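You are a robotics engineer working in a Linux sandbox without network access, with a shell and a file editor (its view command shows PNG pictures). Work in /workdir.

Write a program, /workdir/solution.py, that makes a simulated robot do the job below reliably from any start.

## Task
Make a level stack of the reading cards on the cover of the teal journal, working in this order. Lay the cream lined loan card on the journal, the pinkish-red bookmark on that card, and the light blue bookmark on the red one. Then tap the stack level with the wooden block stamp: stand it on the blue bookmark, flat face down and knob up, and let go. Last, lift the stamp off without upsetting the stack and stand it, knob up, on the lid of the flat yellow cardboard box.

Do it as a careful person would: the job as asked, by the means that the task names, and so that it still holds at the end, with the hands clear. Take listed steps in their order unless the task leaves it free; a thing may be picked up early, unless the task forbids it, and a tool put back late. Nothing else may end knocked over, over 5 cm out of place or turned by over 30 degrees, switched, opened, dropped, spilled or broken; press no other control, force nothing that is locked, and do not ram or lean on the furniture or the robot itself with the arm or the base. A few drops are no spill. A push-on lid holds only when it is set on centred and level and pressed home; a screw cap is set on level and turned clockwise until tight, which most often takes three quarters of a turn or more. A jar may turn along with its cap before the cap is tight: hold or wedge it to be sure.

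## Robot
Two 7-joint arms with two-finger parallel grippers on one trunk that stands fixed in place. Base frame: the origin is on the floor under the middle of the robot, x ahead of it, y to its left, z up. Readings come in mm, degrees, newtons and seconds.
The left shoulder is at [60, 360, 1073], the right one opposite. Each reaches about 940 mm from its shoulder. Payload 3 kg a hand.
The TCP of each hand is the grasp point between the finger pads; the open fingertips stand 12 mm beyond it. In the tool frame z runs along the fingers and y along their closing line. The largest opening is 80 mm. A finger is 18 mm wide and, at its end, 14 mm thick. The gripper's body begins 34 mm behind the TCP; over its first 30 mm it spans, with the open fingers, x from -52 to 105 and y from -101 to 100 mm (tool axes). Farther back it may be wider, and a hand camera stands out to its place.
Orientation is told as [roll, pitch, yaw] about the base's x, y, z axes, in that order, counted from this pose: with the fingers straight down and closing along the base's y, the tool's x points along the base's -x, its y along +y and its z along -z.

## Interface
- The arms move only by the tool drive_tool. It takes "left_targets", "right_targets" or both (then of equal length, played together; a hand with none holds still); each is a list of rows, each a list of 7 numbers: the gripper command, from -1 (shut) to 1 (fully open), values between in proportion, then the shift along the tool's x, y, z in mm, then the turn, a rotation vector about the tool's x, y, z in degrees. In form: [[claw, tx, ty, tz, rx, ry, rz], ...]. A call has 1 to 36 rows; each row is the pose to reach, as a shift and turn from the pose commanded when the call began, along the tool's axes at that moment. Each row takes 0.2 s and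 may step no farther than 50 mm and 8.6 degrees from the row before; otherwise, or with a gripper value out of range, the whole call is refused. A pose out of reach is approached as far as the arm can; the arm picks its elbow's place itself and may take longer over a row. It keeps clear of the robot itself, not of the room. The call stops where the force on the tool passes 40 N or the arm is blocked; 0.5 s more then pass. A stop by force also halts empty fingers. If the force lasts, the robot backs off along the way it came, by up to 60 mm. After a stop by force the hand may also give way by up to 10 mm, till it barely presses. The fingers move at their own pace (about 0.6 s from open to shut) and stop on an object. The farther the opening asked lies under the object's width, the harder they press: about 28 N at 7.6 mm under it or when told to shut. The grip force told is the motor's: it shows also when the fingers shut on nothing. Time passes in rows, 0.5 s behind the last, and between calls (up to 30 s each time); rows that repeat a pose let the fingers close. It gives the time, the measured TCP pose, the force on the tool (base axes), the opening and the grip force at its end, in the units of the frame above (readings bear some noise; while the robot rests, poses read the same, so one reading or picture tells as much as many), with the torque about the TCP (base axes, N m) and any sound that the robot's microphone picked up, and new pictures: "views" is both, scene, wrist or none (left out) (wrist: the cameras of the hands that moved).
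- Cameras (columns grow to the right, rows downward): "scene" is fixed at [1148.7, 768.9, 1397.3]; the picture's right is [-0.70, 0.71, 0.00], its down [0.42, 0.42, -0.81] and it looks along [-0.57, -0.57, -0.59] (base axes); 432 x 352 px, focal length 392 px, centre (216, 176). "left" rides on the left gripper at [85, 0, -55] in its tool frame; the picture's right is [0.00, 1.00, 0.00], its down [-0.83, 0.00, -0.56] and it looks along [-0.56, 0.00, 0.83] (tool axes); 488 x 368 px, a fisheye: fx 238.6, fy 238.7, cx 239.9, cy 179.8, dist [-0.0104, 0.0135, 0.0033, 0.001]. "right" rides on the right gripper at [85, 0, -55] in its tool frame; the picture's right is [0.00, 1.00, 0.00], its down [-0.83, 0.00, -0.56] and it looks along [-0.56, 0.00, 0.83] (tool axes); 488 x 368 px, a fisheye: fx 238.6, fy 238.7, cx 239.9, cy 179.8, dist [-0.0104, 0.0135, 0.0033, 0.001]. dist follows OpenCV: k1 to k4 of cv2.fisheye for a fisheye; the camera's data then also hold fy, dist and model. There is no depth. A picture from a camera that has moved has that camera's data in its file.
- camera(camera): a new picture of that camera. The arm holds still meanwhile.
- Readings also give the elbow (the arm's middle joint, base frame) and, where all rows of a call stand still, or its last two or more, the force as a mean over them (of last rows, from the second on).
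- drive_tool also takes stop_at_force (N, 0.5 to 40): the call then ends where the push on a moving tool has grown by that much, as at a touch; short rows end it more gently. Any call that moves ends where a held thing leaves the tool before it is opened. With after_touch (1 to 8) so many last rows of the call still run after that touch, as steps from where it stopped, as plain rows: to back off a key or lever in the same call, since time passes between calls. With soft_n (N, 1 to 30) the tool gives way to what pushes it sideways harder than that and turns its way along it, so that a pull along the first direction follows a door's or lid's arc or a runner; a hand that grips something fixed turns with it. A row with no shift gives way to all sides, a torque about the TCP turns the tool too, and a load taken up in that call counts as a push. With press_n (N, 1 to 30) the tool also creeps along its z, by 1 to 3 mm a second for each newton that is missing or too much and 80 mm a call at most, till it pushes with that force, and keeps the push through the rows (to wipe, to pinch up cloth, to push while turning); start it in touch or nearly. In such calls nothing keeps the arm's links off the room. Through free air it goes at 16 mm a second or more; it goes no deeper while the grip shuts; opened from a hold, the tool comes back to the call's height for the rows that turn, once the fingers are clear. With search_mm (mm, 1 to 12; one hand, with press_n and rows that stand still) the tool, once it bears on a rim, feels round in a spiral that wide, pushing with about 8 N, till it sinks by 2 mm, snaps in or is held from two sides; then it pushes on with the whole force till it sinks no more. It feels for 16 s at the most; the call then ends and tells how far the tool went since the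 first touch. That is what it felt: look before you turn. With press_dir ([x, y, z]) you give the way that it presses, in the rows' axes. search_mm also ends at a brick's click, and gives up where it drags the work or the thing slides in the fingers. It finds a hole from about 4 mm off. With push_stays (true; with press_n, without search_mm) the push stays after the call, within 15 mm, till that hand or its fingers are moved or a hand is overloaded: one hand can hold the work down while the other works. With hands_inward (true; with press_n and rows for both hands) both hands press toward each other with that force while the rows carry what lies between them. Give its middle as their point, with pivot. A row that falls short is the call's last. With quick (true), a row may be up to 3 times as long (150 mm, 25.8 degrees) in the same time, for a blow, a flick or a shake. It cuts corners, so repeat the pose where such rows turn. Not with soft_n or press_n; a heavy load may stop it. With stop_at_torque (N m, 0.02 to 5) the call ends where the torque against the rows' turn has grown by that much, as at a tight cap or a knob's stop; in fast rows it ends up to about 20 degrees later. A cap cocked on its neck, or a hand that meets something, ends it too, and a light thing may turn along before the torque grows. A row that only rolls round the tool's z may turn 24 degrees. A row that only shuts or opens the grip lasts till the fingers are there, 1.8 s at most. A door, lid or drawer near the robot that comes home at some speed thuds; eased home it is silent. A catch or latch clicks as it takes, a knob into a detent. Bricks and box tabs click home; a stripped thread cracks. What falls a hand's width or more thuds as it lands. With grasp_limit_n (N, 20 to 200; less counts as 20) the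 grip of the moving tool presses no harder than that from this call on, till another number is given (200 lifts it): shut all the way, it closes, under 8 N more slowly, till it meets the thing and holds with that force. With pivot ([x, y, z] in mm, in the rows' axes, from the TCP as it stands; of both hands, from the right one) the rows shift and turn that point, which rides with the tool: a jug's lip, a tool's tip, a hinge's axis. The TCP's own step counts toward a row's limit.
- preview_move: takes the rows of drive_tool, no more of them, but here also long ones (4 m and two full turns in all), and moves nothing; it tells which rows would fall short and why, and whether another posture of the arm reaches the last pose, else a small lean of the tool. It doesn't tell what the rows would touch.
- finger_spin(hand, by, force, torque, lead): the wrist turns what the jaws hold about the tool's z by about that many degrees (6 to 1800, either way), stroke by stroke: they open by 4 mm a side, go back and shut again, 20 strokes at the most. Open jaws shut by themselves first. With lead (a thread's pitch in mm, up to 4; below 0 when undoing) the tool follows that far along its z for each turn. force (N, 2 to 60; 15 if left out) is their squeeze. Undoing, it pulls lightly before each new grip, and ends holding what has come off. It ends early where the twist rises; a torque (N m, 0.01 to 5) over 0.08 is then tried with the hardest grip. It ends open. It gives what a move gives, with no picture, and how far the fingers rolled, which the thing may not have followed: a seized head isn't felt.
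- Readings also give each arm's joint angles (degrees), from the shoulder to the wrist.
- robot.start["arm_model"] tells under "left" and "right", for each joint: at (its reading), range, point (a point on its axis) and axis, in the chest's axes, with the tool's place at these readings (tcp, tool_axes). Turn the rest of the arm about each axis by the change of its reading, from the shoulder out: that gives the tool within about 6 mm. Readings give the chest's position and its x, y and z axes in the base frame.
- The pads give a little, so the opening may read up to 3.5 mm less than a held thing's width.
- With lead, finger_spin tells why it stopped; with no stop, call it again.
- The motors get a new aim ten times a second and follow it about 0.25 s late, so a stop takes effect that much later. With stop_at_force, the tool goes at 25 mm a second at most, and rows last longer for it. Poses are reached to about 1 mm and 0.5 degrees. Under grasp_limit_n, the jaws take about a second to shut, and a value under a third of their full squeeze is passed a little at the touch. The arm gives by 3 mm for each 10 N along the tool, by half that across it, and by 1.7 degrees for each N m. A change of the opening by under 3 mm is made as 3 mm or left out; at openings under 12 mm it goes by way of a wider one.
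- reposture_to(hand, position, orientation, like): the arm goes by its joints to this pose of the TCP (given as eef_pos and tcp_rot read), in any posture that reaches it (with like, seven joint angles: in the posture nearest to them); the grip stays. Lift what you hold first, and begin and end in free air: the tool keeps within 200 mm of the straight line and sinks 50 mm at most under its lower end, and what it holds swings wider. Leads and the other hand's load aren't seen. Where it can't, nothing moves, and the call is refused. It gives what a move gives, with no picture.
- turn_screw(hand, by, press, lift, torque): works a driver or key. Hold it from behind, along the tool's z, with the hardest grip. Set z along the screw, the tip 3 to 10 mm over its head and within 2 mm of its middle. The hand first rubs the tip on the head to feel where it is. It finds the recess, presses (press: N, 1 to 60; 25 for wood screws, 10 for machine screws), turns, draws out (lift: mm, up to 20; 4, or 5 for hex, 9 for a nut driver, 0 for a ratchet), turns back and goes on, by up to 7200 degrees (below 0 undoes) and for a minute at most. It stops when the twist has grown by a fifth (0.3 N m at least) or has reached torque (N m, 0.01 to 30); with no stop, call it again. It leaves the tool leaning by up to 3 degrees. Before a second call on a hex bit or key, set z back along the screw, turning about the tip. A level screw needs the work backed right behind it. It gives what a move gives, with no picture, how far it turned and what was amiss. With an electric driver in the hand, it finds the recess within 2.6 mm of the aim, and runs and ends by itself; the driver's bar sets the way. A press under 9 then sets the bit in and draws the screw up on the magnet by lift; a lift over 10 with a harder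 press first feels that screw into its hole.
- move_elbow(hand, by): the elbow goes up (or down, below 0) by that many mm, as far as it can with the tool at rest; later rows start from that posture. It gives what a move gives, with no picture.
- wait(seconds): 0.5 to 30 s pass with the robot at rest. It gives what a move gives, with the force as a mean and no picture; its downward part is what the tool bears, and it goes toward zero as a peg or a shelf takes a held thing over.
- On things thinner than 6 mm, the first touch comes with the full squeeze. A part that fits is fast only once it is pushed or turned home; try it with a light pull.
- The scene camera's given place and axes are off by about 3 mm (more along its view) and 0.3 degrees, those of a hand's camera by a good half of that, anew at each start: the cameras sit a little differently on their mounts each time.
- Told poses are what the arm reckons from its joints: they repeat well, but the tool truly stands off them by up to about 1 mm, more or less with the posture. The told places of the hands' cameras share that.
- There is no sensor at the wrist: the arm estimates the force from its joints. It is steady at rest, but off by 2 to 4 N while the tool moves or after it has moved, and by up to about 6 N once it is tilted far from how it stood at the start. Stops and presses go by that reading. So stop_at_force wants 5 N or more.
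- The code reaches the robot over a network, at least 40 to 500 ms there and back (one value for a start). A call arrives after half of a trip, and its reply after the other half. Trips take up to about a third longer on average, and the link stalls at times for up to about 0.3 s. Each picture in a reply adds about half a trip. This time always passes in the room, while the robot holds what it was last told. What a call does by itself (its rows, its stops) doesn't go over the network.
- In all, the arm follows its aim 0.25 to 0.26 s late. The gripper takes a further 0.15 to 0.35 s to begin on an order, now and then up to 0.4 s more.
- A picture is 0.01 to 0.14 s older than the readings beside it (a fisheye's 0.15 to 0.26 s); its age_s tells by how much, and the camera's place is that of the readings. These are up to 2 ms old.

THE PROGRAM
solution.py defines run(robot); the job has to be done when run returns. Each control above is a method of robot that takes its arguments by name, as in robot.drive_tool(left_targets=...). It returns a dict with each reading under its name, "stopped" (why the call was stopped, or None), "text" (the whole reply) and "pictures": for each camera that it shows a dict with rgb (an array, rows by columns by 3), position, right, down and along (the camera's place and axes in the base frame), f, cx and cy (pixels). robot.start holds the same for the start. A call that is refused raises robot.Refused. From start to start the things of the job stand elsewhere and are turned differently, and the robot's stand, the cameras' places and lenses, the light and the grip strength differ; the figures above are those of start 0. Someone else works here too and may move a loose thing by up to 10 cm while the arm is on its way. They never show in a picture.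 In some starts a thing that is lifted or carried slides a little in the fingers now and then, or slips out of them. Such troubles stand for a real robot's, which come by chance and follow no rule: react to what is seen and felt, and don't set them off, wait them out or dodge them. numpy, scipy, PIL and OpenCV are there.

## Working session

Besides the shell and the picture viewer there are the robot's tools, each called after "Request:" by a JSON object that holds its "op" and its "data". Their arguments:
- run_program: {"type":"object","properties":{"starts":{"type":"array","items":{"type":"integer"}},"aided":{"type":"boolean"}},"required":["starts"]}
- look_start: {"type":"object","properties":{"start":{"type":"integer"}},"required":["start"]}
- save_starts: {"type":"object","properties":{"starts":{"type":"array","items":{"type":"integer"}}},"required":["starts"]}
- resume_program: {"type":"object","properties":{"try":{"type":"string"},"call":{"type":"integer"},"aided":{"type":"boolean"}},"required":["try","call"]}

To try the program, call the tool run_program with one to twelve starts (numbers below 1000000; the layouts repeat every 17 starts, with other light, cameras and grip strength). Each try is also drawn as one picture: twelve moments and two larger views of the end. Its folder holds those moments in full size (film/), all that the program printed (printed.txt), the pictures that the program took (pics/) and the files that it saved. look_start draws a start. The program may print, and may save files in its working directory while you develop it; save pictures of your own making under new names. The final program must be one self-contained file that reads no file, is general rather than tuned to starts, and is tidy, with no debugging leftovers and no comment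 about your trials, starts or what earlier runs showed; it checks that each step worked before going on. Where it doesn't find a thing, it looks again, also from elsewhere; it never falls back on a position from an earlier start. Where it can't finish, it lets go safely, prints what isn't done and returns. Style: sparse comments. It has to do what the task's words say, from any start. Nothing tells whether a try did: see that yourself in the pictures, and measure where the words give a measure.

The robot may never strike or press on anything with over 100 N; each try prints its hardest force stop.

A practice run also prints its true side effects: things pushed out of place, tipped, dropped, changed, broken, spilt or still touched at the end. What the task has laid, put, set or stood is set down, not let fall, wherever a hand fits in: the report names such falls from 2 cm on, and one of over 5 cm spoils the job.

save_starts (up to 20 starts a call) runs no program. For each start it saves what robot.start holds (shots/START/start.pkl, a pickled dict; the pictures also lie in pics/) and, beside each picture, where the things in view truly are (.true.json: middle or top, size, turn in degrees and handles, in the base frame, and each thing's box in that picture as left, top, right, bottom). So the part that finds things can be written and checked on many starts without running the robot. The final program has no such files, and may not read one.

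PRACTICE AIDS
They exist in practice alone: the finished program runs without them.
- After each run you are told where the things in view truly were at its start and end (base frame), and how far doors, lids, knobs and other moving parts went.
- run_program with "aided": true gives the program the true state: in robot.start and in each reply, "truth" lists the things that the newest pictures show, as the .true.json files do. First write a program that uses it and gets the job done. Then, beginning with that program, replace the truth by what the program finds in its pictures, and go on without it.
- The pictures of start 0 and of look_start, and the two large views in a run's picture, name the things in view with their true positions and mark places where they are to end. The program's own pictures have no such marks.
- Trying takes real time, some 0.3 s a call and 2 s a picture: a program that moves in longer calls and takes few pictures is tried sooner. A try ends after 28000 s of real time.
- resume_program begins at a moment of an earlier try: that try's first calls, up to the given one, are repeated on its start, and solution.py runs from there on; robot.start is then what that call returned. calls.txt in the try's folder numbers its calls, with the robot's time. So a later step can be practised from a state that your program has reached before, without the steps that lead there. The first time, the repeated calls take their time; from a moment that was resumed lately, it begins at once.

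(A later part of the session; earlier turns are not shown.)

```bash
cd /workdir && cat src/c_arm.py src/d_plan.py
```

```text
# ---------------------------------------------------------------- moving

def frames(poses):
    """Tool axes of poses (x, y, z, yaw, pitch, roll): turned by yaw from straight down, then with the
    fingers swung forward by pitch and to the left by roll."""
    yaw, pitch, roll = np.reshape(poses, (-1, 6)).T[3:]
    spin = Rotation.from_rotvec(np.outer(yaw, UP), degrees=True)
    swing = Rotation.from_rotvec(np.column_stack([roll, -pitch, 0 * yaw]), degrees=True)
    return ((spin * swing).as_matrix() @ TOOL_DOWN).reshape(*np.shape(poses)[:-1], 3, 3)


def tool_points(poses, points):
    return poses[..., None, :3] + points @ np.swapaxes(frames(poses), -1, -2)


def shifted(poses, by):
    return poses + np.asarray(by) @ np.eye(3, 6)


def raised(poses, by):
    return shifted(poses, by * UP)


def backed(poses, by):
    return shifted(poses, -by * frames(poses)[..., 2])


def filled(keys, count):
    """Paths through key poses (..., key, 6), with `count` poses on each leg."""
    keys = np.asarray(keys)
    legs = np.linspace(keys[..., :-1, :], keys[..., 1:, :], count, endpoint=False, axis=-2)
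    return np.concatenate([legs.reshape(*keys.shape[:-2], -1, 6), keys[..., -1:, :]], -2)


def penalty(room, enough, scale=BAD):
    """Zero with enough room, `scale` with none."""
    return scale * np.maximum(1 - room / enough, 0) ** 2


class Arm:
    def __init__(self, robot, side):
        self.robot, self.side = robot, side
        self.mirror = 1 if side == 'left' else -1
        model = robot.start['arm_model'][side]
        chest, axes = np.array(robot.start['chest position']), np.array(robot.start['chest axes'])
        self.zero, (self.low, self.high) = np.array(model['at']), np.array(model['range']).T
        self.pivots, self.tcp = chest + np.array(model['point']) @ axes, chest + np.array(model['tcp']) @ axes
        self.axes = np.array(model['axis']) @ axes
        self.axes /= norm(self.axes)[:, None]
        self.tool = Rotation.from_matrix((np.array(model['tool_axes']) @ axes).T).as_matrix()
        self.shoulder = self.pivots[0]
        self.home = np.array([420, 570 * self.mirror, 1060, 0, 0, 0.])
        self.opening, self.held, self.grip, self.load = WIDE, None, None, np.zeros((0, 3))
        self.read(robot.start, 0)

    def read(self, reply, near_yaw):
        self.joints = np.array(reply[f'{self.side}_joint angles'], float)
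        self.gap = reply[f'{self.side}_finger_gap']
        turn = Rotation.from_euler('xyz', reply[f'{self.side}_tcp_rot'], degrees=True)
        yaw = 2 * np.degrees(np.arctan2(*turn.as_quat()[2:]))
        roll, pitch, _ = (Rotation.from_rotvec(-yaw * UP, degrees=True) * turn).as_rotvec(degrees=True)
        self.pose = np.array([*reply[f'{self.side}_eef_pos'], near_yaw + wrap(yaw - near_yaw, 360), -pitch, roll])

    def forward(self, joints):
        angles = np.radians(joints - self.zero)[..., None, None]
        cross = np.cross(np.eye(3), self.axes[:, None])
        turns = np.eye(3) + np.sin(angles) * cross + (1 - np.cos(angles)) * (cross @ cross)
        turn, shift, pivots, axes = np.tile(np.eye(3), (len(joints), 1, 1)), 0, [], []
        for i in range(7):
            pivots.append(turn @ self.pivots[i] + shift)
            axes.append(turn @ self.axes[i])
            turn = turn @ turns[:, i]
            shift = pivots[-1] - turn @ self.pivots[i]
        return turn @ self.tcp + shift, turn @ self.tool, np.stack(pivots, 1), np.stack(axes, 1)

    def solve(self, poses, joints, rounds):
        """Joint angles for the poses by least motion from the given ones, the miss, and the joints' places."""
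        wanted = frames(poses)
        joints = np.broadcast_to(joints, (len(poses), 7))
        for left in range(rounds, -1, -1):
            tcp, frame, pivots, axes = self.forward(joints)
            error = np.hstack([(poses[:, :3] - tcp) / 300,
                               Rotation.from_matrix(wanted @ np.swapaxes(frame, 1, 2)).as_rotvec()])
            miss = 300 * norm(error)
            if not left or miss.max() < .3:
                return joints, miss, pivots
            effect = np.concatenate([np.cross(axes, tcp[:, None] - pivots) / 300, axes], 2)
            damped = np.swapaxes(effect, 1, 2) @ effect + 4e-4 * np.eye(6)
            step = np.degrees(effect @ np.linalg.solve(damped, error[..., None]))[..., 0]
            joints = np.clip(joints + step / np.maximum(1, abs(step).max(1, keepdims=True) / 20), self.low, self.high)

    def trace(self, paths, joints):
        """Follow paths (path, step, 6): the joint angles, how awkward they are, and the joints' places."""
        steps = []
        for poses in np.swapaxes(paths, 0, 1):
            steps.append(self.solve(poses, joints, 5 if steps else 25))
            joints = steps[-1][0]
        joints, miss, pivots = (np.stack(part, 1) for part in zip(*steps))
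        strain = (penalty(np.minimum(joints - self.low, self.high - joints).min(-1), 20)
                  + penalty(joints[..., 3] - 27, 35, 6) + penalty(abs(joints[..., 5]), 14, 4)
                  + 6 * ramp(abs(joints[..., 2]), 35, 85) ** 2 + 2 * BAD * ramp(miss, 1, 4) + miss / 5)
        return joints, strain, pivots

    def usual_joints(self, poses):
        heading = bearing(poses[..., :3] - self.shoulder)
        joints = np.zeros((*heading.shape, 7)) + (0, 25, 0, 110, 0, 45, 0)
        joints[..., 0], joints[..., 6] = -self.mirror * heading, self.mirror * (poses[..., 3] - heading)
        return joints

    def unwound(self, poses):
        """The poses with their yaw brought into the wrist's range."""
        middle = bearing(poses[..., :3] - self.shoulder) + self.mirror * (self.low[6] + self.high[6]) / 2
        poses = np.array(poses)
        poses[..., 3] = middle + wrap(poses[..., 3] - middle, 360)
        return poses

    def onward(self, poses):
        """The poses of a path, turned by whole turns so that it starts near the present yaw."""
        poses = np.array(poses)
        poses[..., 3] -= 360 * round((poses.flat[3] - self.pose[3]) / 360)
        return poses

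    def is_at(self, pose, mm=15, degrees=8):
        return norm(self.pose[:3] - pose[:3]) < mm and norm(self.pose[3:] - pose[3:]) < degrees

    def drive(self, *keys, step=30., turn=6., rest=0, **options):
        """Move through the key poses. False if the robot stopped on the way."""
        poses, pressing = [self.pose], 'press_n' in options
        for key in keys:
            change = key - poses[-1]
            count = int(max(norm(change[:3]) / step, norm(change[3:]) / turn)) + 1
            poses += list(np.linspace(poses[-1], key, count + 1)[1:])
        poses = np.array(poses[1:] + poses[-1:] * rest)
        for part in np.array_split(poses, -(-len(poses) // 22)):
            frame = frames(self.pose)
            if pressing:
                part[:, 2], options['press_dir'] = self.pose[2], (-UP @ frame).tolist()
            rows = np.column_stack([np.full(len(part), 2 * self.opening / WIDE - 1),
                                    (part[:, :3] - self.pose[:3]) @ frame,
                                    Rotation.from_matrix(frame.T @ frames(part)).as_rotvec(degrees=True)])
            yaw = (self.pose[3] + part[-1, 3]) / 2
            reply = self.robot.drive_tool(**{f'{self.side}_targets': rows.tolist()}, **options)
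            self.read(reply, yaw)
            dbg_drive(self, part, options, reply)  #DBG
            if self.held and self.gap < HELD_GAP[self.held][0]:
                name, self.held, self.load = self.held, None, np.zeros((0, 3))
                raise Setback(f'the {name} slipped from the fingers')
            if reply['stopped']:
                return False
            if not self.is_at(part[-1], 30 if pressing else 10, 6):
                raise Setback(f'the {self.side} arm fell short')
        return True

    def move(self, *keys, **options):
        if not self.drive(*keys, **options):
            raise Setback(f'the {self.side} arm met something')

    def creep(self, *keys, step=5., force=6, near=0.):
        """Move gently. A stop counts as a touch when it comes this near the end, or twice in one place."""
        for key in keys:
            while True:
                before = self.pose
                if self.drive(key, step=step, turn=3, stop_at_force=force):
                    break
                if norm(self.pose[:3] - key[:3]) < near or norm(self.pose - before) < 1.5:
                    return False
        return True

    def touch(self, pose, slack=6):
        """Go down until the tool bears on something. Gives the height of that over the pose, or None."""
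        if (self.creep(raised(pose, slack))
                and self.creep(raised(pose, -slack), step=1.5, force=5, near=slack + 1.5)):
            return None
        return self.pose[2] - pose[2]

    def open(self, opening):
        if opening > self.opening:
            self.held, self.load = None, np.zeros((0, 3))
        if opening != self.opening:
            self.opening = opening
            self.drive(self.pose, rest=4)

    def take(self, thing, grip=None):
        """Shut the fingers on the thing, which has to be between them."""
        self.open(0)
        least, most = HELD_GAP[thing.name]
        if not least <= self.gap <= most:
            raise Setback(f'the fingers missed the {thing.name}')
        self.held, self.grip = thing.name, grip
        height = BLOCK_HEIGHT if thing.name == 'stamp' else thing.size[2]
        outline = thing.outline(18)
        self.load = (np.vstack([outline, outline + height * UP]) - self.pose[:3]) @ frames(self.pose)

    def reposture(self, pose, joints):
        turn = Rotation.from_matrix(frames(pose) @ TOOL_DOWN).as_euler('xyz', degrees=True)
        reply = self.robot.reposture_to(hand=self.side, position=pose[:3].tolist(), orientation=turn.tolist(),
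                                        like=np.clip(joints, self.low, self.high).tolist())
        self.read(reply, pose[3])
        dbg(self.side, 'reposture', self.pose.round(1), self.joints.round(), 'like', joints.round(), reply['stopped'])  #DBG
        if reply['stopped']:
            raise Setback(f'the {self.side} arm met something')

    def relax(self, pose):
        """Take the usual posture at this pose in free air, unless the arm is near it already."""
        usual = self.solve(pose[None], self.usual_joints(pose), 30)[0][0]
        if abs(self.joints - usual).max() > 25:
            self.reposture(pose, usual)

    def look(self):
        picture = self.robot.camera(camera=self.side)['pictures'][self.side]
        dbg_picture(self, picture)  #DBG
        return self.view(picture, tool_points(self.pose, self.load) if self.held else None)

    def view(self, picture, load=None):
        return View(picture, (self.pose[:3], frames(self.pose), self.gap), load)


# ---------------------------------------------------------------- planning

STACK = ('journal', 'card', 'red', 'blue')
STAMPS = ('stamp', FALLEN)
BOTTOM_UP = ('box', *STACK, *STAMPS)
BASES = ('journal', 'box')
HOVER, CARRY, OVERHANG = 70, 20, 42
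OPENING = {'red': 52, 'blue': 52, 'stamp': 60, FALLEN: 42}
# Spheres (x, y, z, radius) round the gripper's body, its camera and the wrist, in the tool's axes.
BODY = np.array([(0, y, -54, 22) for y in range(-80, 81, 32)] + [(0, y, -80, 30) for y in range(-72, 73, 36)]
                + [(-36, 0, -52, 20), (-36, 0, -80, 20), (55, 0, -70, 14), (90, 0, -58, 22),
                   (0, 0, -130, 60), (0, 0, -190, 55), (0, 0, -245, 55)], float)


def finger_points(opening):
    return np.array([(x, side * (opening / 2 + y), z) for side in (-1, 1) for x in (-9, 0, 9)
                     for y, z in ((0, TIP), (FINGER, TIP), (FINGER, -5), (25, -22))], float)


def tip_grips(places, height, yaws, pitches):
    """Poses in a thing's axes with the lowest edge of the fingertips at this height, and what each costs."""
    grips = corners(places, (0,), (height,), yaws, pitches, (0,))
    costs = abs(grips[:, 0]) / 20 + abs(grips[:, 4]) / 5
    return shifted(backed(grips, TIP), np.outer(9 * abs(np.sin(np.radians(grips[:, 4]))), UP)), costs


def holding_grips(name):
    if name == FALLEN:
        return tip_grips((FALLEN_KNOB,), 3, (-35, 0, 35, 145, 180, 215), (-25, -12, 0, 12, 25))
    if name != 'stamp':
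        return tip_grips((-40, -20, 0, 20, 40), 0, (0, 180), (-15, 0, 15))
    grips = corners((0,), (0,), (KNOB_HEIGHT,), range(0, 360, 15), (-50, -40, -30, -15, 0, 15, 30, 40, 50), (0,))
    return grips, abs(grips[:, 4]) / 20


def righting_grips(pitch):
    """One hold on the knob, in the axes of the stamp while it lies and once it stands."""
    return backed(np.array([(FALLEN_KNOB, 0, KNOB_RADIUS + 1, 0, pitch, 0), (0, 0, KNOB_HEIGHT, -90, pitch + 90, 0)]), 4)


def card_grip(side, slope, lift):
    """The pose in the card's axes that holds its near end, sloping down to a far end this much lifted."""
    length, angle = SIZE['card'][0], np.radians(slope)
    at = np.array([length / 2, 0, lift]) + (length - TIP) * np.array([-np.cos(angle), 0, np.sin(angle)])
    return np.array([*at, 90 * side, 0, side * (slope - 90)])


def card_keys(side):
    """Key poses in the card's axes: to take it at the desk's edge, to raise it, and to lay it down."""
    grip, steep = card_grip(side, 0, .9), card_grip(side, 45, 0)
    take = [shifted(steep, (-70, 0, 120)), backed(grip, 38), grip]
    lift = [grip, card_grip(side, 16, 3), card_grip(side, 32, 5), card_grip(side, 32, SIZE['journal'][2] + CARRY)]
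    lower_tip = tool_points(steep, np.array([[0, side * (WIDE / 2 + FINGER), TIP]]))[0]
    steep = shifted(steep, (2 - SIZE['card'][0] / 2, 0, 3) - lower_tip)
    lay = [card_grip(side, 32, CARRY), card_grip(side, 32, 1.5), steep, shifted(steep, (-25, 0, 0)),
           shifted(steep, (-35, 0, 70))]
    return np.array(take), np.array(lift), shifted(np.array(lay), (-4, 0, 0))


def drag_paths(thing, goal, grips, count):
    """Poses that drag a flat thing to the goal. It lags in a turn, so they turn further than it has to."""
    turn = wrap(goal.yaw - thing.yaw)
    turn += turn / 5 + np.clip(turn / 2, -4, 4)
    return np.stack([Thing(thing.name, thing.toward(goal, share).at, thing.yaw + share * turn).place(grips)
                     for share in np.linspace(0, 1, count)], -2)


@dataclass
class Plan:
    cost: float
    arm: Arm
    grip: np.ndarray
    goal: Thing
    opening: float


def cheapest(plans):
    return min((plan for plan in plans if np.isfinite(plan.cost)), key=lambda plan: plan.cost, default=None)


class Desk:
    """What is known of the desk and the things on it, and what moves among them cost."""

    def __init__(self, level, edge):
        self.level, (self.edge, self.heading) = level, edge
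        self.things, self.clutter, self.mishaps = {}, None, []

    def map_clutter(self, views):
        self.clutter = Clutter(views, self.level, (self.edge, self.heading), self.things.values())

    def inside(self, points):
        return (points - self.edge) @ unit(self.heading)
< truncated lines 312-336 >
...n find_stamp(views, name, grid[self.clutter.distance(grid + KNOB_HEIGHT * UP) > KNOB_RADIUS])
            partly_hidden = name == 'card' and not on_desk and 'journal' in self.things
            return find_flat(spine_side(views, self.things['journal']) if partly_hidden else views,
                             name, window, level, known)
        known = self.things.get(name)
        if name not in STAMPS and 'stamp' in self.things:
            stamp = self.things['stamp']
            outline = np.vstack([corners((-.5, .5), (-.5, .5), (0, .3)), corners((-.2, .2), (-.4, .4), (1,))])
            views = [view.without(stamp.world(outline * stamp.size)) for view in views]
        places = [(window, self.level)] + [(square(self.things[base].at, 80), self.things[base].top[2])
                                           for base in BASES if base in self.things and name not in BASES]
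        if known and known.at[2] > self.level + 1:
            places.insert(0, (square(known.at, 50), known.at[2]))
        thing = next(filter(None, (find(*place) for place in places)), None)
        if thing is None:
            return False
        for other in STAMPS if name in STAMPS else ():
            self.things.pop(other, None)
        level = max([self.level] + [other.top[2] for other in self.beneath(thing)])
        if abs(level - thing.at[2]) > 2:
            thing = find(square(thing.at, 50), level) or thing
        thing.at[2] = level
        if known and name == 'stamp' and norm(thing.at - known.at) < 13:
            # A low view tells little about how far off it stands.
            sight = views[-1].eye - thing.top
            thing.at = known.toward(thing, (sight[2] / norm(sight)) ** 2).at
        if known and name != FALLEN:
            thing.yaw = known.yaw + wrap(thing.yaw - known.yaw)
        for rider in self.things.values():
            if name == 'journal' and known and rider.at[2] > known.top[2] - 1 and known.bears(rider):
                rider.at, rider.yaw = thing.world(known.local(rider.at)), rider.yaw + thing.yaw - known.yaw
        self.things[name] = thing
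        return True

    def rests_on(self, name, support, slack):
        thing, below = self.things[name], self.things[support]
        along, across, rise = abs(below.local(thing.at) - below.size[2] * UP)
        if support == 'box':
            along, across = along / 1.5, across / 2
        askew = 0 if name == 'stamp' else abs(wrap(thing.yaw - below.yaw))
        return rise < 1 and max(along / 10, across / 6, askew / 6) < slack

    def rate(self, arm, paths, joints, opening, name=None, supports=(), limit=BAD):
        """For each path: its cost, its least room toward unknown things and the joint angles at its end.
        The named thing is left out, and the fingers and their load may touch the supports."""
        joints, strain, pivots = arm.trace(paths, joints)
        tips = tool_points(paths, np.vstack([finger_points(opening), arm.load]))
        forearm = np.linspace(pivots[..., 4, :], pivots[..., 3, :], 4, axis=-2)
        body = np.concatenate([tool_points(paths, BODY[:, :3]), forearm], -2)
        radii = np.append(BODY[:, 3], [68] * 4)
        from_desk = np.maximum(-self.inside(body), body[..., 2] - self.level)
        parked = np.linspace(arm.shoulder, arm.home[:3], 5) * (1, -1, 1)
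        from_parked_arm = norm(np.minimum(body[..., None, :] - parked, (np.inf, np.inf, 0))).min(-1) - 80
        room = np.minimum((np.min([self.room(body, name), from_desk, from_parked_arm], 0) - radii).min(-1),
                          self.room(tips, name, *supports).min(-1))
        loose = np.minimum((self.clutter.distance(body) - radii).min(-1), self.clutter.distance(tips).min(-1))
        hard = strain + penalty(room - 2, 15)
        costs = hard + 3 * np.log1p(penalty(loose, 25, 2))
        return np.where(hard.max(1) < limit, costs.max(1) + costs.mean(1), np.inf), loose.min(1), joints[:, -1]

    def distrust(self, poses):
        """A cost for poses like those in which something went wrong."""
        return sum(6 * np.exp(-(norm(poses[..., :3] - pose[:3]) / 60) ** 2 - (norm(poses[..., 3:] - pose[3:]) / 40) ** 2)
                   for pose in self.mishaps)

    def rate_grips(self, arm, thing, grips, opening):
        poses = arm.unwound(thing.place(grips))
        paths = filled(np.stack([backed(poses, HOVER), poses], 1), 2)
        supports = [other.name for other in self.beneath(thing)]
        costs = self.rate(arm, paths, arm.usual_joints(poses), opening, thing.name, supports)[0]
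        return costs + self.distrust(poses) + norm(poses - arm.pose) / 150, poses

    def plan_put(self, arm, grips, costs, goals, inertia=0):
        plans = []
        for goal, extra in goals:
            total, poses = self.rate_grips(arm, goal, grips, OPENING[goal.name])
            total += costs + extra + inertia * ramp(norm(poses - arm.pose), 25, 40)
            plans.append(Plan(total.min(), arm, grips[total.argmin()], goal, OPENING[goal.name]))
        return cheapest(plans)

    def plan_carry(self, arms, name, goals):
        grips, extra = holding_grips(name)
        plans = []
        for arm in arms:
            costs = extra + self.rate_grips(arm, self.things[name], grips, OPENING[name])[0]
            usable = np.isfinite(costs)
            if usable.any():
                plans.append(self.plan_put(arm, grips[usable], costs[usable], goals))
        return cheapest(filter(None, plans))

    def plan_righting(self, arms, fallen):
        """Take the fallen stamp by its knob and swing it upright, to a goal in the air."""
        plans = []
        supports = [other.name for other in self.beneath(fallen)]
        goals = [Thing('stamp', fallen.world((FALLEN_KNOB, 0, CARRY)), fallen.yaw + 90 + turn)
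                 for turn in range(-150, 151, 30)]
        for arm in arms:
            for pitch in arm.grip[4:5] if arm.held else (-45, -38):
                grip, upright = righting_grips(pitch)
                pose = fallen.place(grip)
                lead = [] if arm.held else [backed(pose, HOVER), pose]
                paths = filled([(*lead, raised(pose, CARRY), goal.place(upright)) for goal in goals], 6)
                paths += (arm.onward(pose) if arm.held else arm.unwound(pose)) - pose
                joints = arm.trace(filled([(arm.pose, paths[0, 0])], 12), arm.joints)[0][0, -1]
                costs = self.rate(arm, paths, joints, OPENING[FALLEN], FALLEN, supports, np.inf if arm.held else BAD)[0]
                costs += (norm(paths[:, 0] - arm.pose) + norm(paths[:, -1] - paths[:, 0])) / 150
                plans.append(Plan(costs.min() + self.distrust(paths[0, 6]), arm, grip, goals[costs.argmin()], OPENING[FALLEN]))
        return cheapest(plans)

    def plan_shove(self, arms, name, goals):
        """Fingertips press on the flat thing and drag it; only wide ones can turn it."""
        thing, plans = self.things[name], []
        supports = [other.name for other in self.beneath(thing)]
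        others = [other for other in self.things.values() if other.name not in (name, *supports)]
        for goal, extra in goals:
            rims = np.array([thing.toward(goal, share).outline(10) + UP / 2 for share in np.linspace(0, 1, 7)])
            for room, scale in [(other.margin(rims), BAD) for other in others] + [(self.clutter.distance(rims), 4)]:
                extra += penalty(room[1:].min() + max(0, 10 - room[0].min()), 20, scale)
            for arm, opening in product(arms if extra < 2 * BAD else (), (WIDE, 20)):
                places = (0,) if opening == WIDE else range(-50, 51, 25)
                yaws = (0, 90, 180, 270) if opening + 2 * FINGER < thing.size[1] else (90, 270)
                grips, costs = tip_grips(places, thing.size[2], yaws, (-35, -20, 0, 20, 35))
                for prop in self.props(thing):
                    room = prop.margin(thing.world(grips[:, :3]))
                    costs += (room.max() - room) / 8
                paths = drag_paths(thing, goal, grips, 7)
                paths += arm.unwound(paths[:, :1]) - paths[:, :1]
                on_desk = self.inside(tool_points(paths, finger_points(opening)[1::4])).min((1, 2)) > 8
                paths = np.concatenate([backed(paths[:, :1], HOVER), paths], 1)
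                costs += self.rate(arm, paths, arm.usual_joints(paths[:, 0]), opening, name, supports)[0]
                costs += np.where(on_desk, extra, np.inf) + self.distrust(paths[:, 1])
                costs += norm(paths[:, 0] - arm.pose) / 150 + (opening < WIDE) * abs(wrap(goal.yaw - thing.yaw))
                plans.append(Plan(costs.min(), arm, grips[costs.argmin()], goal, opening))
        return cheapest(plans)

    def plan_lay(self, arm, leads, joints, goals, inertia=0):
        """For each run of lead poses and its first posture: the cost of laying the card after it, and where."""
        places = [Thing('card', goal.at, self.heading + wrap(goal.yaw - self.heading, 360)) for goal, _ in goals]
        lay = card_keys(arm.mirror)[2]
        paths = filled([np.vstack([lead, place.place(lay)]) for lead, place in product(leads, places)], 4)
        costs = self.rate(arm, paths, np.repeat(joints, len(places), 0), WIDE, 'card', ['journal'])[0]
        costs += inertia * (abs(paths[:, -1, 3] - paths[:, 0, 3]) > 15)
        costs = costs.reshape(len(leads), -1) + [extra for _, extra in goals]
        return costs.min(1), [places[i] for i in costs.argmin(1)]

    def plan_edge_grips(self, arms, cards, goals, count=12):
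        """Ways to take the card where it juts over the edge and lay it. Their grip is the posture to come in with."""
        plans = []
        for arm in arms:
            take, lift, _ = card_keys(arm.mirror)
            tries = [(card, extra, (0, 45, elbow, 148, wrist, 100, -90))
                     for card, extra in cards for elbow in (-25, -5, 15) for wrist in (-140, 140)]
            paths = filled([card.place(take[::-1]) for card, _, _ in tries], 5)
            joints = arm.solve(paths[:, 0], np.array([seed for *_, seed in tries], float), 40)[0]
            costs, _, entries = self.rate(arm, paths, joints, 30, 'card')
            costs += self.distrust(paths[:, 0])
            order = np.argsort(costs + [extra for _, extra, _ in tries])
            few = [i for sign in (-1, 1) for i in order[np.isfinite(costs[order]) & (joints[order, 4] * sign > 0)][:count]]
            if few:
                costs[few] += self.plan_lay(arm, [tries[i][0].place(lift) for i in few], joints[few], goals)[0]
                plans += [Plan(costs[i] + tries[i][1], arm, entries[i], tries[i][0], 30) for i in few]
        return sorted((plan for plan in plans if np.isfinite(plan.cost)), key=lambda plan: plan.cost)

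    def jutting(self, at, yaw):
        """The card moved square to the edge until it juts out by OVERHANG."""
        depth = (SIZE['card'][0] / 2 - OVERHANG) * np.cos(np.radians(yaw - self.heading))
        return Thing('card', at + (depth - self.inside(at)) * unit(self.heading), yaw)

    def plan_route(self, arm, goals, limit=1.5 * BAD):
        """Key poses of the best way to one of the goals and its room toward unknown things, or None."""
        start = arm.pose
        detours = product((0, 30, 70, 130, 210), (False, True), ((0, 0), (-70, 0), (-170, 0), (-60, 110), (-60, -110)),
                          (0, .5, 1))
        for options, good in (([(0, False, (0, 0), .5)], 2), (list(detours), np.inf)):
            routes = []
            for goal, (rise, level, aside, turned) in product(goals, options):
                first, last = raised(start, rise), raised(goal, rise)
                if level:
                    first[2] = last[2] = max(first[2], last[2])
                middle = shifted((first + last) / 2, (*aside, 0))
                middle[3:] = first[3:] + turned * (last[3:] - first[3:])
                routes.append([start, first, middle, last, goal])
            routes = np.array(routes)
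            costs, loose, _ = self.rate(arm, filled(routes, 7), arm.joints, arm.opening, arm.held, limit=limit)
            if costs.min() < good:
                costs += norm(np.diff(routes, axis=1)).sum(1) / 200
                if arm.held:
                    over_desk = self.inside(tool_points(routes, arm.load)).mean(2).min(1)
                    costs += routes[..., 2].max(1) / 40 + 4 * ramp(over_desk, 30, 0)
                dbg('route', len(routes), routes[costs.argmin()][1:4, :4].round().tolist(), costs.min().round(1), loose[costs.argmin()].round())  #DBG
                return routes[costs.argmin()][1:], loose[costs.argmin()]
        return None

    def goals_on(self, name, support):
        """Ways for the thing to lie on the middle of the support, each with a cost for lying askew."""
        below = self.things[support]
        turns = range(0, 360, 180 if name in ('red', 'blue') else 30)
        return [(Thing(name, below.top, below.yaw + turn), (support != 'box') * abs(wrap(turn)) / 10) for turn in turns]

    def free_spots(self, name, arms, near, count=8):
        """Clear places on the desk for the thing, near a point and in easy reach of the arms, each with a cost."""
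        thing = self.things[name]
        spots = [Thing(name, self.edge + depth * unit(self.heading) + along * unit(self.heading + 90), yaw)
                 for depth, along in product(range(60, 241, 30), range(-540, 541, 30))
                 for yaw in (thing.yaw, self.heading, self.heading + 90)]
        rims = np.array([spot.outline(20) + UP for spot in spots])
        places = np.array([spot.at for spot in spots])
        room = np.minimum(self.room(rims, name), self.clutter.distance(rims)).min(1)
        costs = (penalty(room, 100 if name == 'stamp' else 50) + penalty(self.inside(rims).min(1), 25)
                 + norm(places - near) / 150 + np.where(room > 15, 0, np.inf))
        for arm in arms:
            costs += penalty(780 - norm((places - arm.shoulder)[:, :2]), 80)
        return [(Thing(name, spots[i].at, spots[i].yaw + turn), costs[i]) for i in np.argsort(costs)[:count]
                if np.isfinite(costs[i]) for turn in (0, 180)]

    def nudges(self, name, count=12):
        """Places close by that give the flat thing more room, each with a cost."""
        thing, goals = self.things[name], []
        for reach, way in product((30, 55, 85, 120, 160), range(0, 360, 20)):
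            goal = Thing(name, thing.at + reach * unit(way), thing.yaw)
            rims = np.array([thing.toward(goal, share).outline(10) for share in (0, .3, .6, 1)])
            room = np.min([other.margin(rims).min(1) for other in self.things.values() if other is not thing], 0)
            if self.inside(goal.at) > 22 and room.min() > min(room[0], 8) - 3:
                loose = self.clutter.distance(rims[-1] + UP).min()
                goals.append((goal, reach / 60 + penalty(min(room[-1], loose), 35, 5) + penalty(self.inside(goal.at), 60)))
        return sorted(goals, key=lambda goal: goal[1])[:count]
```

```bash
cd /workdir && sed -n 88,125p src/d_plan.py
```

```text
        self.things, self.clutter, self.mishaps = {}, None, []

    def map_clutter(self, views):
        self.clutter = Clutter(views, self.level, (self.edge, self.heading), self.things.values())

    def inside(self, points):
        return (points - self.edge) @ unit(self.heading)

    def room(self, points, *skipped):
        return np.min([thing.distance(points) for name, thing in self.things.items() if name not in skipped], 0)

    def beneath(self, thing):
        lower = [self.things[name] for name in BOTTOM_UP[:BOTTOM_UP.index(thing.name)] if name in self.things]
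        return [other for other in lower if other.bears(thing) and thing.name != 'journal']

    def props(self, thing):
        """The things on whose rim this one may be leaning."""
        return [other for other in map(self.things.get, BASES)
                if other.margin(thing.outline(6)).min() < 4 and not other.bears(thing)]

    def buried(self, name):
        thing = self.things.get(name)
        return (name in STACK[1:] and thing and thing.at[2] > self.level + 8
                and any(lower is thing for upper in self.things.values() for lower in self.beneath(upper)))

    def recognise(self, name, views, window):
        """Look for the thing in the window and on what it may lie on. What lies on the journal moves with it."""
        def find(window, level):
            on_desk = level < self.level + 8
            if name in STAMPS:
                grid = ground(*window, level, 2 if len(views) < 4 else 3)
                return find_stamp(views, name, grid[self.clutter.distance(grid + KNOB_HEIGHT * UP) > KNOB_RADIUS])
            partly_hidden = name == 'card' and not on_desk and 'journal' in self.things
            return find_flat(spine_side(views, self.things['journal']) if partly_hidden else views,
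                             name, window, level, known)
        known = self.things.get(name)
        if name not in STAMPS and 'stamp' in self.things:
            stamp = self.things['stamp']
```

```bash
cd /workdir && cat src/e_job.py; cat dev/debug.py; cat dev/exp_drop.py
```

```text
# ---------------------------------------------------------------- the job

STEPS = (('card', 'journal', 'lay the loan card on the journal'),
         ('red', 'card', 'lay the red bookmark on the card'),
         ('blue', 'red', 'lay the blue bookmark on the red one'),
         ('stamp', 'blue', 'tap the stack with the stamp'),
         ('stamp', 'box', 'stand the stamp on the box'))
SURVEY = np.array([(520, 200, 1090), (690, 140, 1050), (690, 340, 1050), (640, 540, 1050)], float)
WHOLE_DESK = (440, 1020, -720, 720)


def needed(value, complaint):
    if value is None:
        raise Setback(complaint)
    return value


class Job:
    def __init__(self, robot):
        self.robot = robot
        self.arms = [Arm(robot, side) for side in ('left', 'right')]
        self.desk, self.active = None, None
        self.done = self.moves = self.corrections = self.surveys = 0

    # ------------------------------------------------------------ getting about

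    def follow(self, arm, route):
        keys, loose = needed(route, f'the {arm.side} arm has no way to go')
        if loose > 0:
            arm.move(*keys, step=20 if arm.held else 35, rest=1)
        elif not arm.creep(*keys, force=8):
            raise Setback(f'the {arm.side} arm met something')

    def activate(self, arm):
        if self.active not in (arm, None):
            self.park(self.active)
        self.active = arm

    def travel(self, arm, goal):
        self.activate(arm)
        route = self.desk.plan_route(arm, [goal])
        if route is None and not arm.held:
            self.straighten(arm)
            route = self.desk.plan_route(arm, [goal])
        self.follow(arm, route)

    def withdraw(self, arm):
        """Up and back to where the arm is free to change its posture."""
        self.activate(arm)
        goals = [np.array([x, y, 1010, *arm.pose[3:]]) for x in (410, 470)
                 for y in (arm.pose[1], (arm.pose[1] + arm.shoulder[1]) / 2)]
        try:
            self.follow(arm, self.desk.plan_route(arm, goals, np.inf))
        except Setback:
            if arm.pose[2] < self.desk.level + 150:
                raise

    def straighten(self, arm):
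        self.withdraw(arm)
        arm.relax(np.array([450, arm.pose[1], 1010, 0, 0, 0]))

    def park(self, arm):
        if abs(arm.joints[4]) > 70:
            self.straighten(arm)
        if not arm.is_at(arm.home):
            self.travel(arm, arm.home)
        arm.relax(arm.home)
        self.active = None

    # ------------------------------------------------------------ looking

    def survey(self):
        """Look over the whole desk with both hands, each time from somewhat different places."""
        aside = np.array([-35, 45, 10]) * (self.surveys % 3)
        views = [] if self.surveys else [arm.view(self.robot.start['pictures'][arm.side]) for arm in self.arms]
        self.surveys += 1
        for arm in self.arms:
            arm.open(WIDE)
            for at in SURVEY + aside:
                arm.move(np.array([*at * (1, arm.mirror, 1), 0, 0, 0]), step=45, rest=1)
                views.append(arm.look())
            arm.move(arm.home, step=45, rest=1)
            views.append(arm.look())
            arm.relax(arm.home)
        overview = View(self.robot.camera(camera='scene')['pictures']['scene'])
        dbg_survey(views, overview)  #DBG
        if self.desk is None:
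            try:
                self.chart(desk_level(views), views, overview)
                level = self.feel_desk()
            except Setback:
                self.desk = None
                raise
            self.chart(level, views, overview)
        else:
            self.take_stock(views, overview)

    def chart(self, level, views, overview):
        self.desk = Desk(level, needed(find_edge(views, level), 'the edge of the desk was not found'))
        self.desk.map_clutter(views + [overview])
        self.take_stock(views, overview)

    def take_stock(self, views, overview):
        desk = self.desk
        missing = [name for name in ('box', 'journal', 'stamp', 'blue', 'red', 'card')
                   if not (desk.buried(name) or desk.recognise(name, views, WHOLE_DESK)
                           or name == 'stamp' and desk.recognise(FALLEN, views, WHOLE_DESK))]
        desk.map_clutter(views + [overview])
        if missing:
            raise Setback(f'not found: {", ".join(missing)}')

    def feel_desk(self):
        desk = self.desk
        near = desk.things['card'].at
        arm = min(self.arms, key=lambda arm: norm(arm.shoulder - near))
        spot = needed(next(iter(desk.free_spots('stamp', [arm], near)), None), 'the desk has no clear place')[0]
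        pose = raised(np.array([*spot.at, 0, 0, 0]), TIP)
        self.travel(arm, raised(pose, 50))
        arm.open(20)
        height = arm.touch(pose, 15)
        arm.move(raised(pose, HOVER))
        return desk.level + needed(height, 'the desk was not felt') - .3

    def locate(self, arm, *names):
        """Find these things near where they were: from here, else from higher up and from the sides."""
        origin, views = arm.pose, []
        for shift in ((0, 0, 0), (-30, 0, 80), (-50, 110, 130), (-50, -110, 130)):
            if any(shift):
                route = self.desk.plan_route(arm, [shifted(origin, shift)])
                if route is None:
                    continue
                self.follow(arm, route)
            views.append(arm.look())
            names = [name for name in names
                     if not self.desk.recognise(name, views[-1:], square(self.desk.things[name].at, 130))]
            if not names:
                break
        if len(views) > 1:
            self.travel(arm, origin)
        if names:
            raise Setback(f'not found: {", ".join(names)}')
        return views[0]

    def approach(self, name, planner):
        """Hover over the thing as the planner wants, and look, until it is where the plan took it to be."""
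        for looks in range(5):
            plan, before = needed(planner(), f'there is no way to handle the {name}'), self.desk.things[name]
            dbg('plan', name, plan.arm.side, round(plan.cost, 1), plan.grip.round(), plan.opening, plan.goal.at.round(), round(plan.goal.yaw))  #DBG
            hover = backed(plan.arm.unwound(before.place(plan.grip)), HOVER)
            if not plan.arm.is_at(hover):
                self.travel(plan.arm, hover)
            elif looks:
                return plan
            plan.arm.open(plan.opening)
            self.locate(plan.arm, name)
            if self.desk.things[name].agrees(before, 3 + 2 * looks):
                return plan
        raise Setback(f'the {name} does not keep still')

    # ------------------------------------------------------------ handling

    def shove(self, name, goals):
        plan = self.approach(name, lambda: self.desk.plan_shove(self.arms, name, goals))
        arm, thing = plan.arm, self.desk.things[name]
        path = arm.onward(drag_paths(thing, plan.goal, plan.grip, 5))
        arm.open(plan.opening)
        arm.move(backed(path[0], HOVER - 15))
        height = needed(arm.touch(path[0]), f'the {name} was not felt')
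        if height > 12:
            raise Setback(f'something is in the way over the {name}')
        base = [other.name for other in self.desk.beneath(thing)[:1]]
        force, step = 5 if plan.opening < WIDE else 7, 2 if self.desk.props(thing) else 4.5
        if not (arm.drive(arm.pose, rest=2, press_n=force)
                and arm.drive(*path[1:], step=step, turn=3, rest=1, press_n=force, stop_at_force=20)):
            self.desk.mishaps.append(path[0])
        thing.at = thing.at + (arm.pose - path[0])[:3] * (1, 1, 0)
        above = backed(arm.pose, HOVER)
        arm.drive(raised(arm.pose, 15), step=8)
        arm.move(above, step=15, rest=1)
        self.locate(arm, *base, name)

    def pick(self, arm, thing, grip):
        pose = arm.onward(thing.place(grip))
        arm.move(backed(pose, HOVER - 15))
        if thing.name in STAMPS:
            if not arm.creep(pose):
                raise Setback('the fingers met something beside the stamp')
        else:
            height = arm.touch(pose)
            if height is not None and height > 2.2:
                raise Setback(f'the fingers met something beside the {thing.name}')
            floor = pose[2] + 1 if thing.at[2] > self.desk.level + 1 or height is None else -np.inf
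            arm.move(raised(arm.pose, max(.3, floor - arm.pose[2])))
        arm.take(thing, grip)
        arm.move(raised(arm.pose, CARRY + 5), step=8)

    def grip_now(self, arm, view):
        """The grip on a held bookmark as the picture shows it."""
        grip = arm.grip
        if arm.held in STAMPS:
            return grip
        seen = find_flat([arm.view(view.picture)], arm.held, square(arm.pose, 70), arm.pose[2] - grip[2])
        if seen is None:
            return grip
        seen.yaw = arm.pose[3] - grip[3] + wrap(seen.yaw - arm.pose[3] + grip[3])
        along, across, _ = seen.local(arm.pose[:3])
        dbg('in hand', round(along, 1), round(across, 1), round(arm.pose[3] - seen.yaw, 1), 'was', grip.round(1))  #DBG
        return np.array([along, *grip[1:]]) if abs(across) < 8 and abs(along) < 70 else grip

    def put(self, arm, goals, *base):
        """Set the held thing down at one of the goals, which move with the named base thing."""
        name = arm.held
        for looks in range(6):
            plan = needed(self.desk.plan_put(arm, arm.grip[None], 0, goals(), 2 * looks),
                          f'there is no way to set the {name} down')
            pose = arm.unwound(plan.goal.place(arm.grip))
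            if looks and arm.is_at(raised(pose, CARRY)):
                break
            self.travel(arm, raised(pose, CARRY))
            arm.grip = self.grip_now(arm, self.locate(arm, *base))
        else:
            raise Setback(f'the place for the {name} does not keep still')
        arm.move(raised(pose, CARRY - 4))
        needed(arm.touch(pose), f'the {name} was not felt to arrive')
        arm.move(raised(arm.pose, .4))
        arm.open(plan.opening)
        self.desk.things[name] = plan.goal
        arm.move(backed(arm.pose, HOVER), step=12, rest=2)
        self.locate(arm, *base, name)

    def carry(self, name, goals, *base):
        plan = self.approach(name, lambda: self.desk.plan_carry(self.arms, name, goals()))
        self.pick(plan.arm, self.desk.things[name], plan.grip)
        self.put(plan.arm, goals, *base)

    def bring(self, name, support):
        """One move that gets a bookmark or the stamp onto the support, or makes that possible."""
        desk = self.desk
        if desk.plan_carry(self.arms, name, desk.goals_on(name, support)):
            self.carry(name, lambda: desk.goals_on(name, support), 'box' if support == 'box' else 'journal')
            return
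        finisher = min(self.arms, key=lambda arm: norm(arm.shoulder - desk.things[support].at))
        spots = desk.free_spots(name, [finisher], desk.things[name].at)
        aside = desk.free_spots('stamp', [finisher], desk.things['stamp'].at)
        if self.stamp_hinders(name, support) and desk.plan_carry(self.arms, 'stamp', aside):
            self.carry('stamp', lambda: aside)
        elif desk.plan_carry(self.arms, name, spots) or name == 'stamp':
            self.carry(name, lambda: spots)
        else:
            self.shove(name, spots + [(goal, cost + self.moves) for goal, cost in desk.nudges(name)])

    def stamp_hinders(self, name, support):
        desk = self.desk

        def possible():
            return [desk.plan_carry(self.arms, name, [(desk.things[name], 0)]) is not None,
                    any(desk.plan_put(arm, *holding_grips(name), desk.goals_on(name, support)) for arm in self.arms)]
        if name == 'stamp':
            return False
        with_stamp, stamp = possible(), desk.things.pop('stamp')
        without = possible()
        desk.things['stamp'] = stamp
        return with_stamp != without

    def stand_up(self):
        """One move that gets the fallen stamp nearer to standing."""
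        desk = self.desk
        fallen = desk.things[FALLEN]
        plan = desk.plan_righting(self.arms, fallen)
        if plan is None or plan.cost > BAD:
            spots = [(spot, cost + there.cost) for spot, cost in desk.free_spots(FALLEN, [], fallen.at, 12)
                     if (there := desk.plan_righting(self.arms, spot)) and (plan is None or there.cost < plan.cost - 5)]
            if plan is None or desk.plan_carry(self.arms, FALLEN, spots):
                self.carry(FALLEN, lambda: spots)
                return
        plan = self.approach(FALLEN, lambda: desk.plan_righting(self.arms, desk.things[FALLEN]))
        arm, upright = plan.arm, righting_grips(plan.grip[4])[1]
        self.pick(arm, desk.things[FALLEN], plan.grip)
        plan = desk.plan_righting([arm], desk.things[FALLEN])
        arm.move(arm.onward(plan.goal.place(upright)), turn=4)
        del desk.things[FALLEN]
        desk.things['stamp'], arm.held, arm.grip = plan.goal, 'stamp', upright
        spots = desk.free_spots('stamp', [arm], plan.goal.at, 20)
        self.put(arm, lambda: spots)

    # ------------------------------------------------------------ the card

    def bring_card(self):
        """One move that gets the card nearer to lying square on the journal."""
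        desk = self.desk
        card, journal = desk.things['card'], desk.things['journal']
        if journal.bears(card):
            self.shove('card', [(Thing('card', journal.top, journal.yaw), 0)])
            return
        card = Thing('card', card.at, desk.heading + wrap(card.yaw - desk.heading))
        slants = [card.yaw] if abs(card.yaw - desk.heading) < 35 else []
        ready = [(card, -1 - self.moves)] if slants and norm(desk.jutting(card.at, card.yaw).at - card.at) < 7 else []
        slants += [yaw for yaw in desk.heading + np.arange(-28, 29, 14) if abs(yaw - card.yaw) > 7]
        places = [(desk.jutting(card.at + aside * unit(desk.heading + 90), yaw),
                   abs(aside) / 80 + abs(yaw - desk.heading) / 30 + (1 + self.moves) * (yaw != card.yaw))
                  for aside in range(-280, 281, 40) for yaw in slants]
        places = [(place, cost) for place, cost in places if desk.room(place.outline(20), 'card').min() > 15]
        plans = desk.plan_edge_grips(self.arms, ready + places, desk.goals_on('card', 'journal'))
        dbg('edge grips', [(round(p.cost, 1), p.goal.at[1].round(), round(p.goal.yaw)) for p in plans[:4]], plans and plans[0].grip.round())  #DBG
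        if plans and plans[0].goal is card:
            self.lay_card(plans[0].arm, card, plans[0].grip)
            return
        # Turning takes the fingers wide apart, and so has to be done further in.
        goals = {id(plan.goal): (Thing('card', plan.goal.at + (plan.goal.yaw != card.yaw) * 65 * unit(desk.heading),
                                       plan.goal.yaw), plan.cost - plans[0].cost) for plan in plans[::-1]}
        self.shove('card', sorted(goals.values(), key=lambda goal: goal[1])[:6])

    def lay_card(self, arm, card, posture):
        take, lift, _ = map(card.place, card_keys(arm.mirror))
        self.withdraw(arm)
        arm.open(30)
        try:
            arm.reposture(take[0], posture)
        except self.robot.Refused:
            self.desk.mishaps += [take[2]] * 2
            return
        arm.move(take[1], step=20, rest=1)
        if not arm.creep(take[2]):
            raise Setback('the fingers met something at the card')
        arm.take(card)
        arm.move(*lift[1:], step=10, turn=4)
        self.put_card(arm, lambda: self.desk.goals_on('card', 'journal'), 'journal')

    def put_card(self, arm, goals, *base):
        desk = self.desk
        for looks in range(6):
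            costs, best = desk.plan_lay(arm, [arm.pose], [arm.joints], goals(), 2 * looks)
            dbg('lay', costs.round(1), best[0].at.round(), round(best[0].yaw))  #DBG
            if not np.isfinite(costs[0]):
                raise Setback('there is no way to lay the card down')
            hover, down, steep, back, out = best[0].place(card_keys(arm.mirror)[2])
            if looks and arm.is_at(hover):
                break
            self.travel(arm, hover)
            self.locate(arm, *base)
        else:
            raise Setback('the journal does not keep still')
        arm.move(hover, down, step=5, rest=1)
        for opening in (14, 30, 55, WIDE):
            arm.open(opening)
        desk.things['card'] = best[0]
        arm.move(steep, back, step=3, turn=2)
        arm.move(out, step=15)
        self.straighten(arm)
        self.inspect(*base, 'card')

    def inspect(self, *names):
        """Look at these things from close above the last one."""
        thing, plans = self.desk.things[names[-1]], []
        grips, extra = tip_grips((0,), thing.size[2], range(0, 360, 45), (-30, 0, 30))
        for arm in self.arms:
            costs = extra + self.desk.rate_grips(arm, thing, raised(grips, 10), WIDE)[0]
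            plans.append(Plan(costs.min(), arm, grips[costs.argmin()], thing, WIDE))
        plan = needed(cheapest(plans), f'there is no way to look at the {thing.name}')
        self.travel(plan.arm, backed(plan.arm.unwound(thing.place(plan.grip)), HOVER))
        self.locate(plan.arm, *names)

    # ------------------------------------------------------------ the whole

    def advance(self):
        desk = self.desk
        top = min(self.done, 3)
        if FALLEN in desk.things:
            self.stand_up()
            return
        if top and not desk.rests_on(STACK[top], STACK[top - 1], 3):
            self.done, self.moves, self.corrections = top - 1, 0, 0
            return
        name, support, _ = STEPS[self.done]
        if desk.rests_on(name, support, min(1 + .6 * self.corrections, 2.5)):
            if support == 'box':
                self.inspect('journal', 'blue')
            if desk.rests_on(STACK[top], STACK[top - 1], 3) or not top:
                self.done, self.moves, self.corrections = self.done + 1, 0, 0
                dbg('DONE', self.done)  #DBG
            return
        thing = desk.things[name]
        self.moves += 1
        self.corrections += desk.things[support].bears(thing)
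        if name != 'stamp' and desk.props(thing) and desk.plan_shove(self.arms, name, desk.nudges(name)):
            self.shove(name, desk.nudges(name))
        elif name == 'card':
            self.bring_card()
        else:
            self.bring(name, support)

    def let_go(self, arm):
        """Set down whatever the hand holds, open it and lift it clear."""
        if arm.held:
            spots = self.desk.free_spots(arm.held, [arm], arm.pose[:3])
            with suppress(Setback):
                if arm.held == 'card':
                    self.put_card(arm, lambda: spots)
                else:
                    self.put(arm, lambda: spots)
        if arm.held:
            arm.creep(raised(arm.pose, -400))
        arm.open(max(arm.opening, 60))
        for away in (backed, raised):
            with suppress(Setback):
                arm.move(away(arm.pose, 50), step=10)

    def recover(self):
        arm = self.active
        if arm and self.desk:
            self.desk.mishaps.append(arm.pose)
            self.let_go(arm)
            self.park(arm)

    def work(self):
        setbacks, lost = 0, True
        for _ in range(70):
            try:
                if lost:
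                    self.recover()
                    if setbacks > 11:
                        break
                    self.survey()
                    lost = False
                if self.done == len(STEPS):
                    break
                self.advance()
            except (Setback, self.robot.Refused) as trouble:
                print('Setback:', trouble)
                setbacks, lost = setbacks + 1, True
        with suppress(Setback, self.robot.Refused):
            if self.active and self.active.held:
                self.let_go(self.active)
            if self.active:
                self.park(self.active)
        for *_, step in STEPS[self.done:]:
            print('Not done:', step)


def run(robot):
    Job(robot).work()


import pickle as _pickle, time as _time
np.set_printoptions(suppress=True, linewidth=200)
_state = {'clock': 0, 'n': 0, 'pics': [], 'surveys': 0}
def dbg(*a):
    line = ' '.join([f'[{_state["n"]} {_state["clock"]:.0f}s]', *map(str, a)]).replace('np.float64', '')
    if globals().get('MOCK') or globals().get('OFFLINE'): _print(line)
    else:
        with open('log.txt', 'a') as f: f.write(line + '\n')
_print = print
def print(*a, **k):
    _print(*a, **k)
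    if not (globals().get('MOCK') or globals().get('OFFLINE')): dbg(*a)
def dbg_drive(arm, part, options, reply):
    _state['clock'] = reply['clock']; _state['n'] += 1
    o = {k: v for k, v in options.items() if k != 'press_dir'}
    dbg(arm.side[0], len(part), o or '', arm.pose.round(1), 'gap', arm.gap, 'F', np.round(reply[arm.side + '_ft_force']).astype(int), 'q', arm.joints.round().astype(int), (reply['stopped'] or '')[:110])
    text = reply.get('text', '')
    for line in text.splitlines():
        if 'sound' in line.lower() or 'heard' in line.lower(): dbg('   TEXT', line[:200])
def dbg_picture(arm, picture):
    _state['n'] += 1
    dbg('picture', arm.side)
    _state['pics'].append(dict(n=_state['n'], picture=dict(picture), pose=arm.pose, gap=arm.gap, held=arm.held, load=arm.load))
    if not globals().get('MOCK'): _pickle.dump(_state['pics'][-1], open(f'look{_state["n"]:03d}.pkl', 'wb'))
def dbg_survey(views, overview):
    _state['n'] += 1; _state['surveys'] += 1
    if not globals().get('MOCK'): _pickle.dump([dict(v.picture) for v in views + [overview]], open(f'views{_state["surveys"]}.pkl', 'wb'))

def run(robot):
    global STEPS
    job = Job(robot)
    def truth(tag):
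        r = robot.camera(camera='scene')
        for t in r['truth']:
            if any(k in t['name'] for k in ('bookmark', 'stamp', 'journal', 'plate box')): dbg('TRUTH', tag, {k: v for k, v in t.items() if k not in ('box', 'boxes', 'size', 'handles')})
    rng = np.random.default_rng(int(np.asarray(robot.start['pictures']['left']['rgb']).sum()) % 100000)
    job.survey()
    desk = job.desk
    for cycle in range(3):
        name = 'stamp' if cycle == 1 else 'red'
        try:
            if name == 'red':
                j = desk.things['journal']
                for _ in range(200):
                    p, n = rim(j.size, 10); i = rng.integers(len(p)); yaw = rng.uniform(0, 360)
                    goal = Thing(name, j.world(p[i] + n[i] * rng.uniform(0, 35)) + 18 * UP, yaw)
                    o = goal.outline(8) - 17 * UP
                    if desk.props(goal) and desk.room(o, name, 'journal').min() > 15 and desk.inside(o).min() > 10 and desk.clutter.distance(o).min() > 15 and desk.plan_carry(job.arms, name, [(goal, 0)]): break
                plan = job.approach(name, lambda: desk.plan_carry(job.arms, name, [(goal, 0)]))
                arm = plan.arm
                job.pick(arm, desk.things[name], plan.grip)
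                job.travel(arm, raised(arm.unwound(goal.place(arm.grip)), CARRY))
                arm.open(50)
                STEPS = (('red', 'journal', 'x'),)
            else:
                plan = job.approach(name, lambda: desk.plan_carry(job.arms, name, [(desk.things[name], 0)]))
                arm = plan.arm
                job.pick(arm, desk.things[name], plan.grip)
                spots = desk.free_spots('stamp', [arm], desk.things['stamp'].at, 20)
                job.put(arm, lambda: spots)
                st = desk.things['stamp']
                grips = np.array([(0, 0, 60, 90, 0, 0), (0, 0, 60, 270, 0, 0.)])
                g = grips[desk.rate_grips(arm, st, grips, 60)[0].argmin()]
                job.travel(arm, backed(arm.unwound(st.place(g)), HOVER))
                job.pick(arm, st, g)
                arm.move(raised(arm.pose, -22) + (0, 0, 0, 0, 0, 0) + np.array([0, 0, 10, 0, 20, 0]), raised(arm.pose, -22) + np.array([0, 0, 0, 0, 45, 0]), step=5, turn=4)
                arm.open(50)
                arm.move(arm.pose, rest=5)
                STEPS = (('stamp', 'box', 'x'),)
        except Setback as e:
            print('EXPERIMENT', e); job.recover(); job.survey(); continue
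        truth('dropped')
        job.done = job.moves = job.corrections = 0
        lost, setbacks = True, 0
        for _ in range(6):
            try:
                if lost:
                    job.recover()
                    if setbacks > 1: break
                    job.survey(); lost = False
                if job.done or name == 'stamp' and FALLEN not in desk.things: break
                job.advance(); truth('after')
            except (Setback, robot.Refused) as e:
                print('Setback', e); lost = True; setbacks += 1
        print('cycle', cycle, name, 'done', job.done, FALLEN in desk.things)
        if lost: return
```

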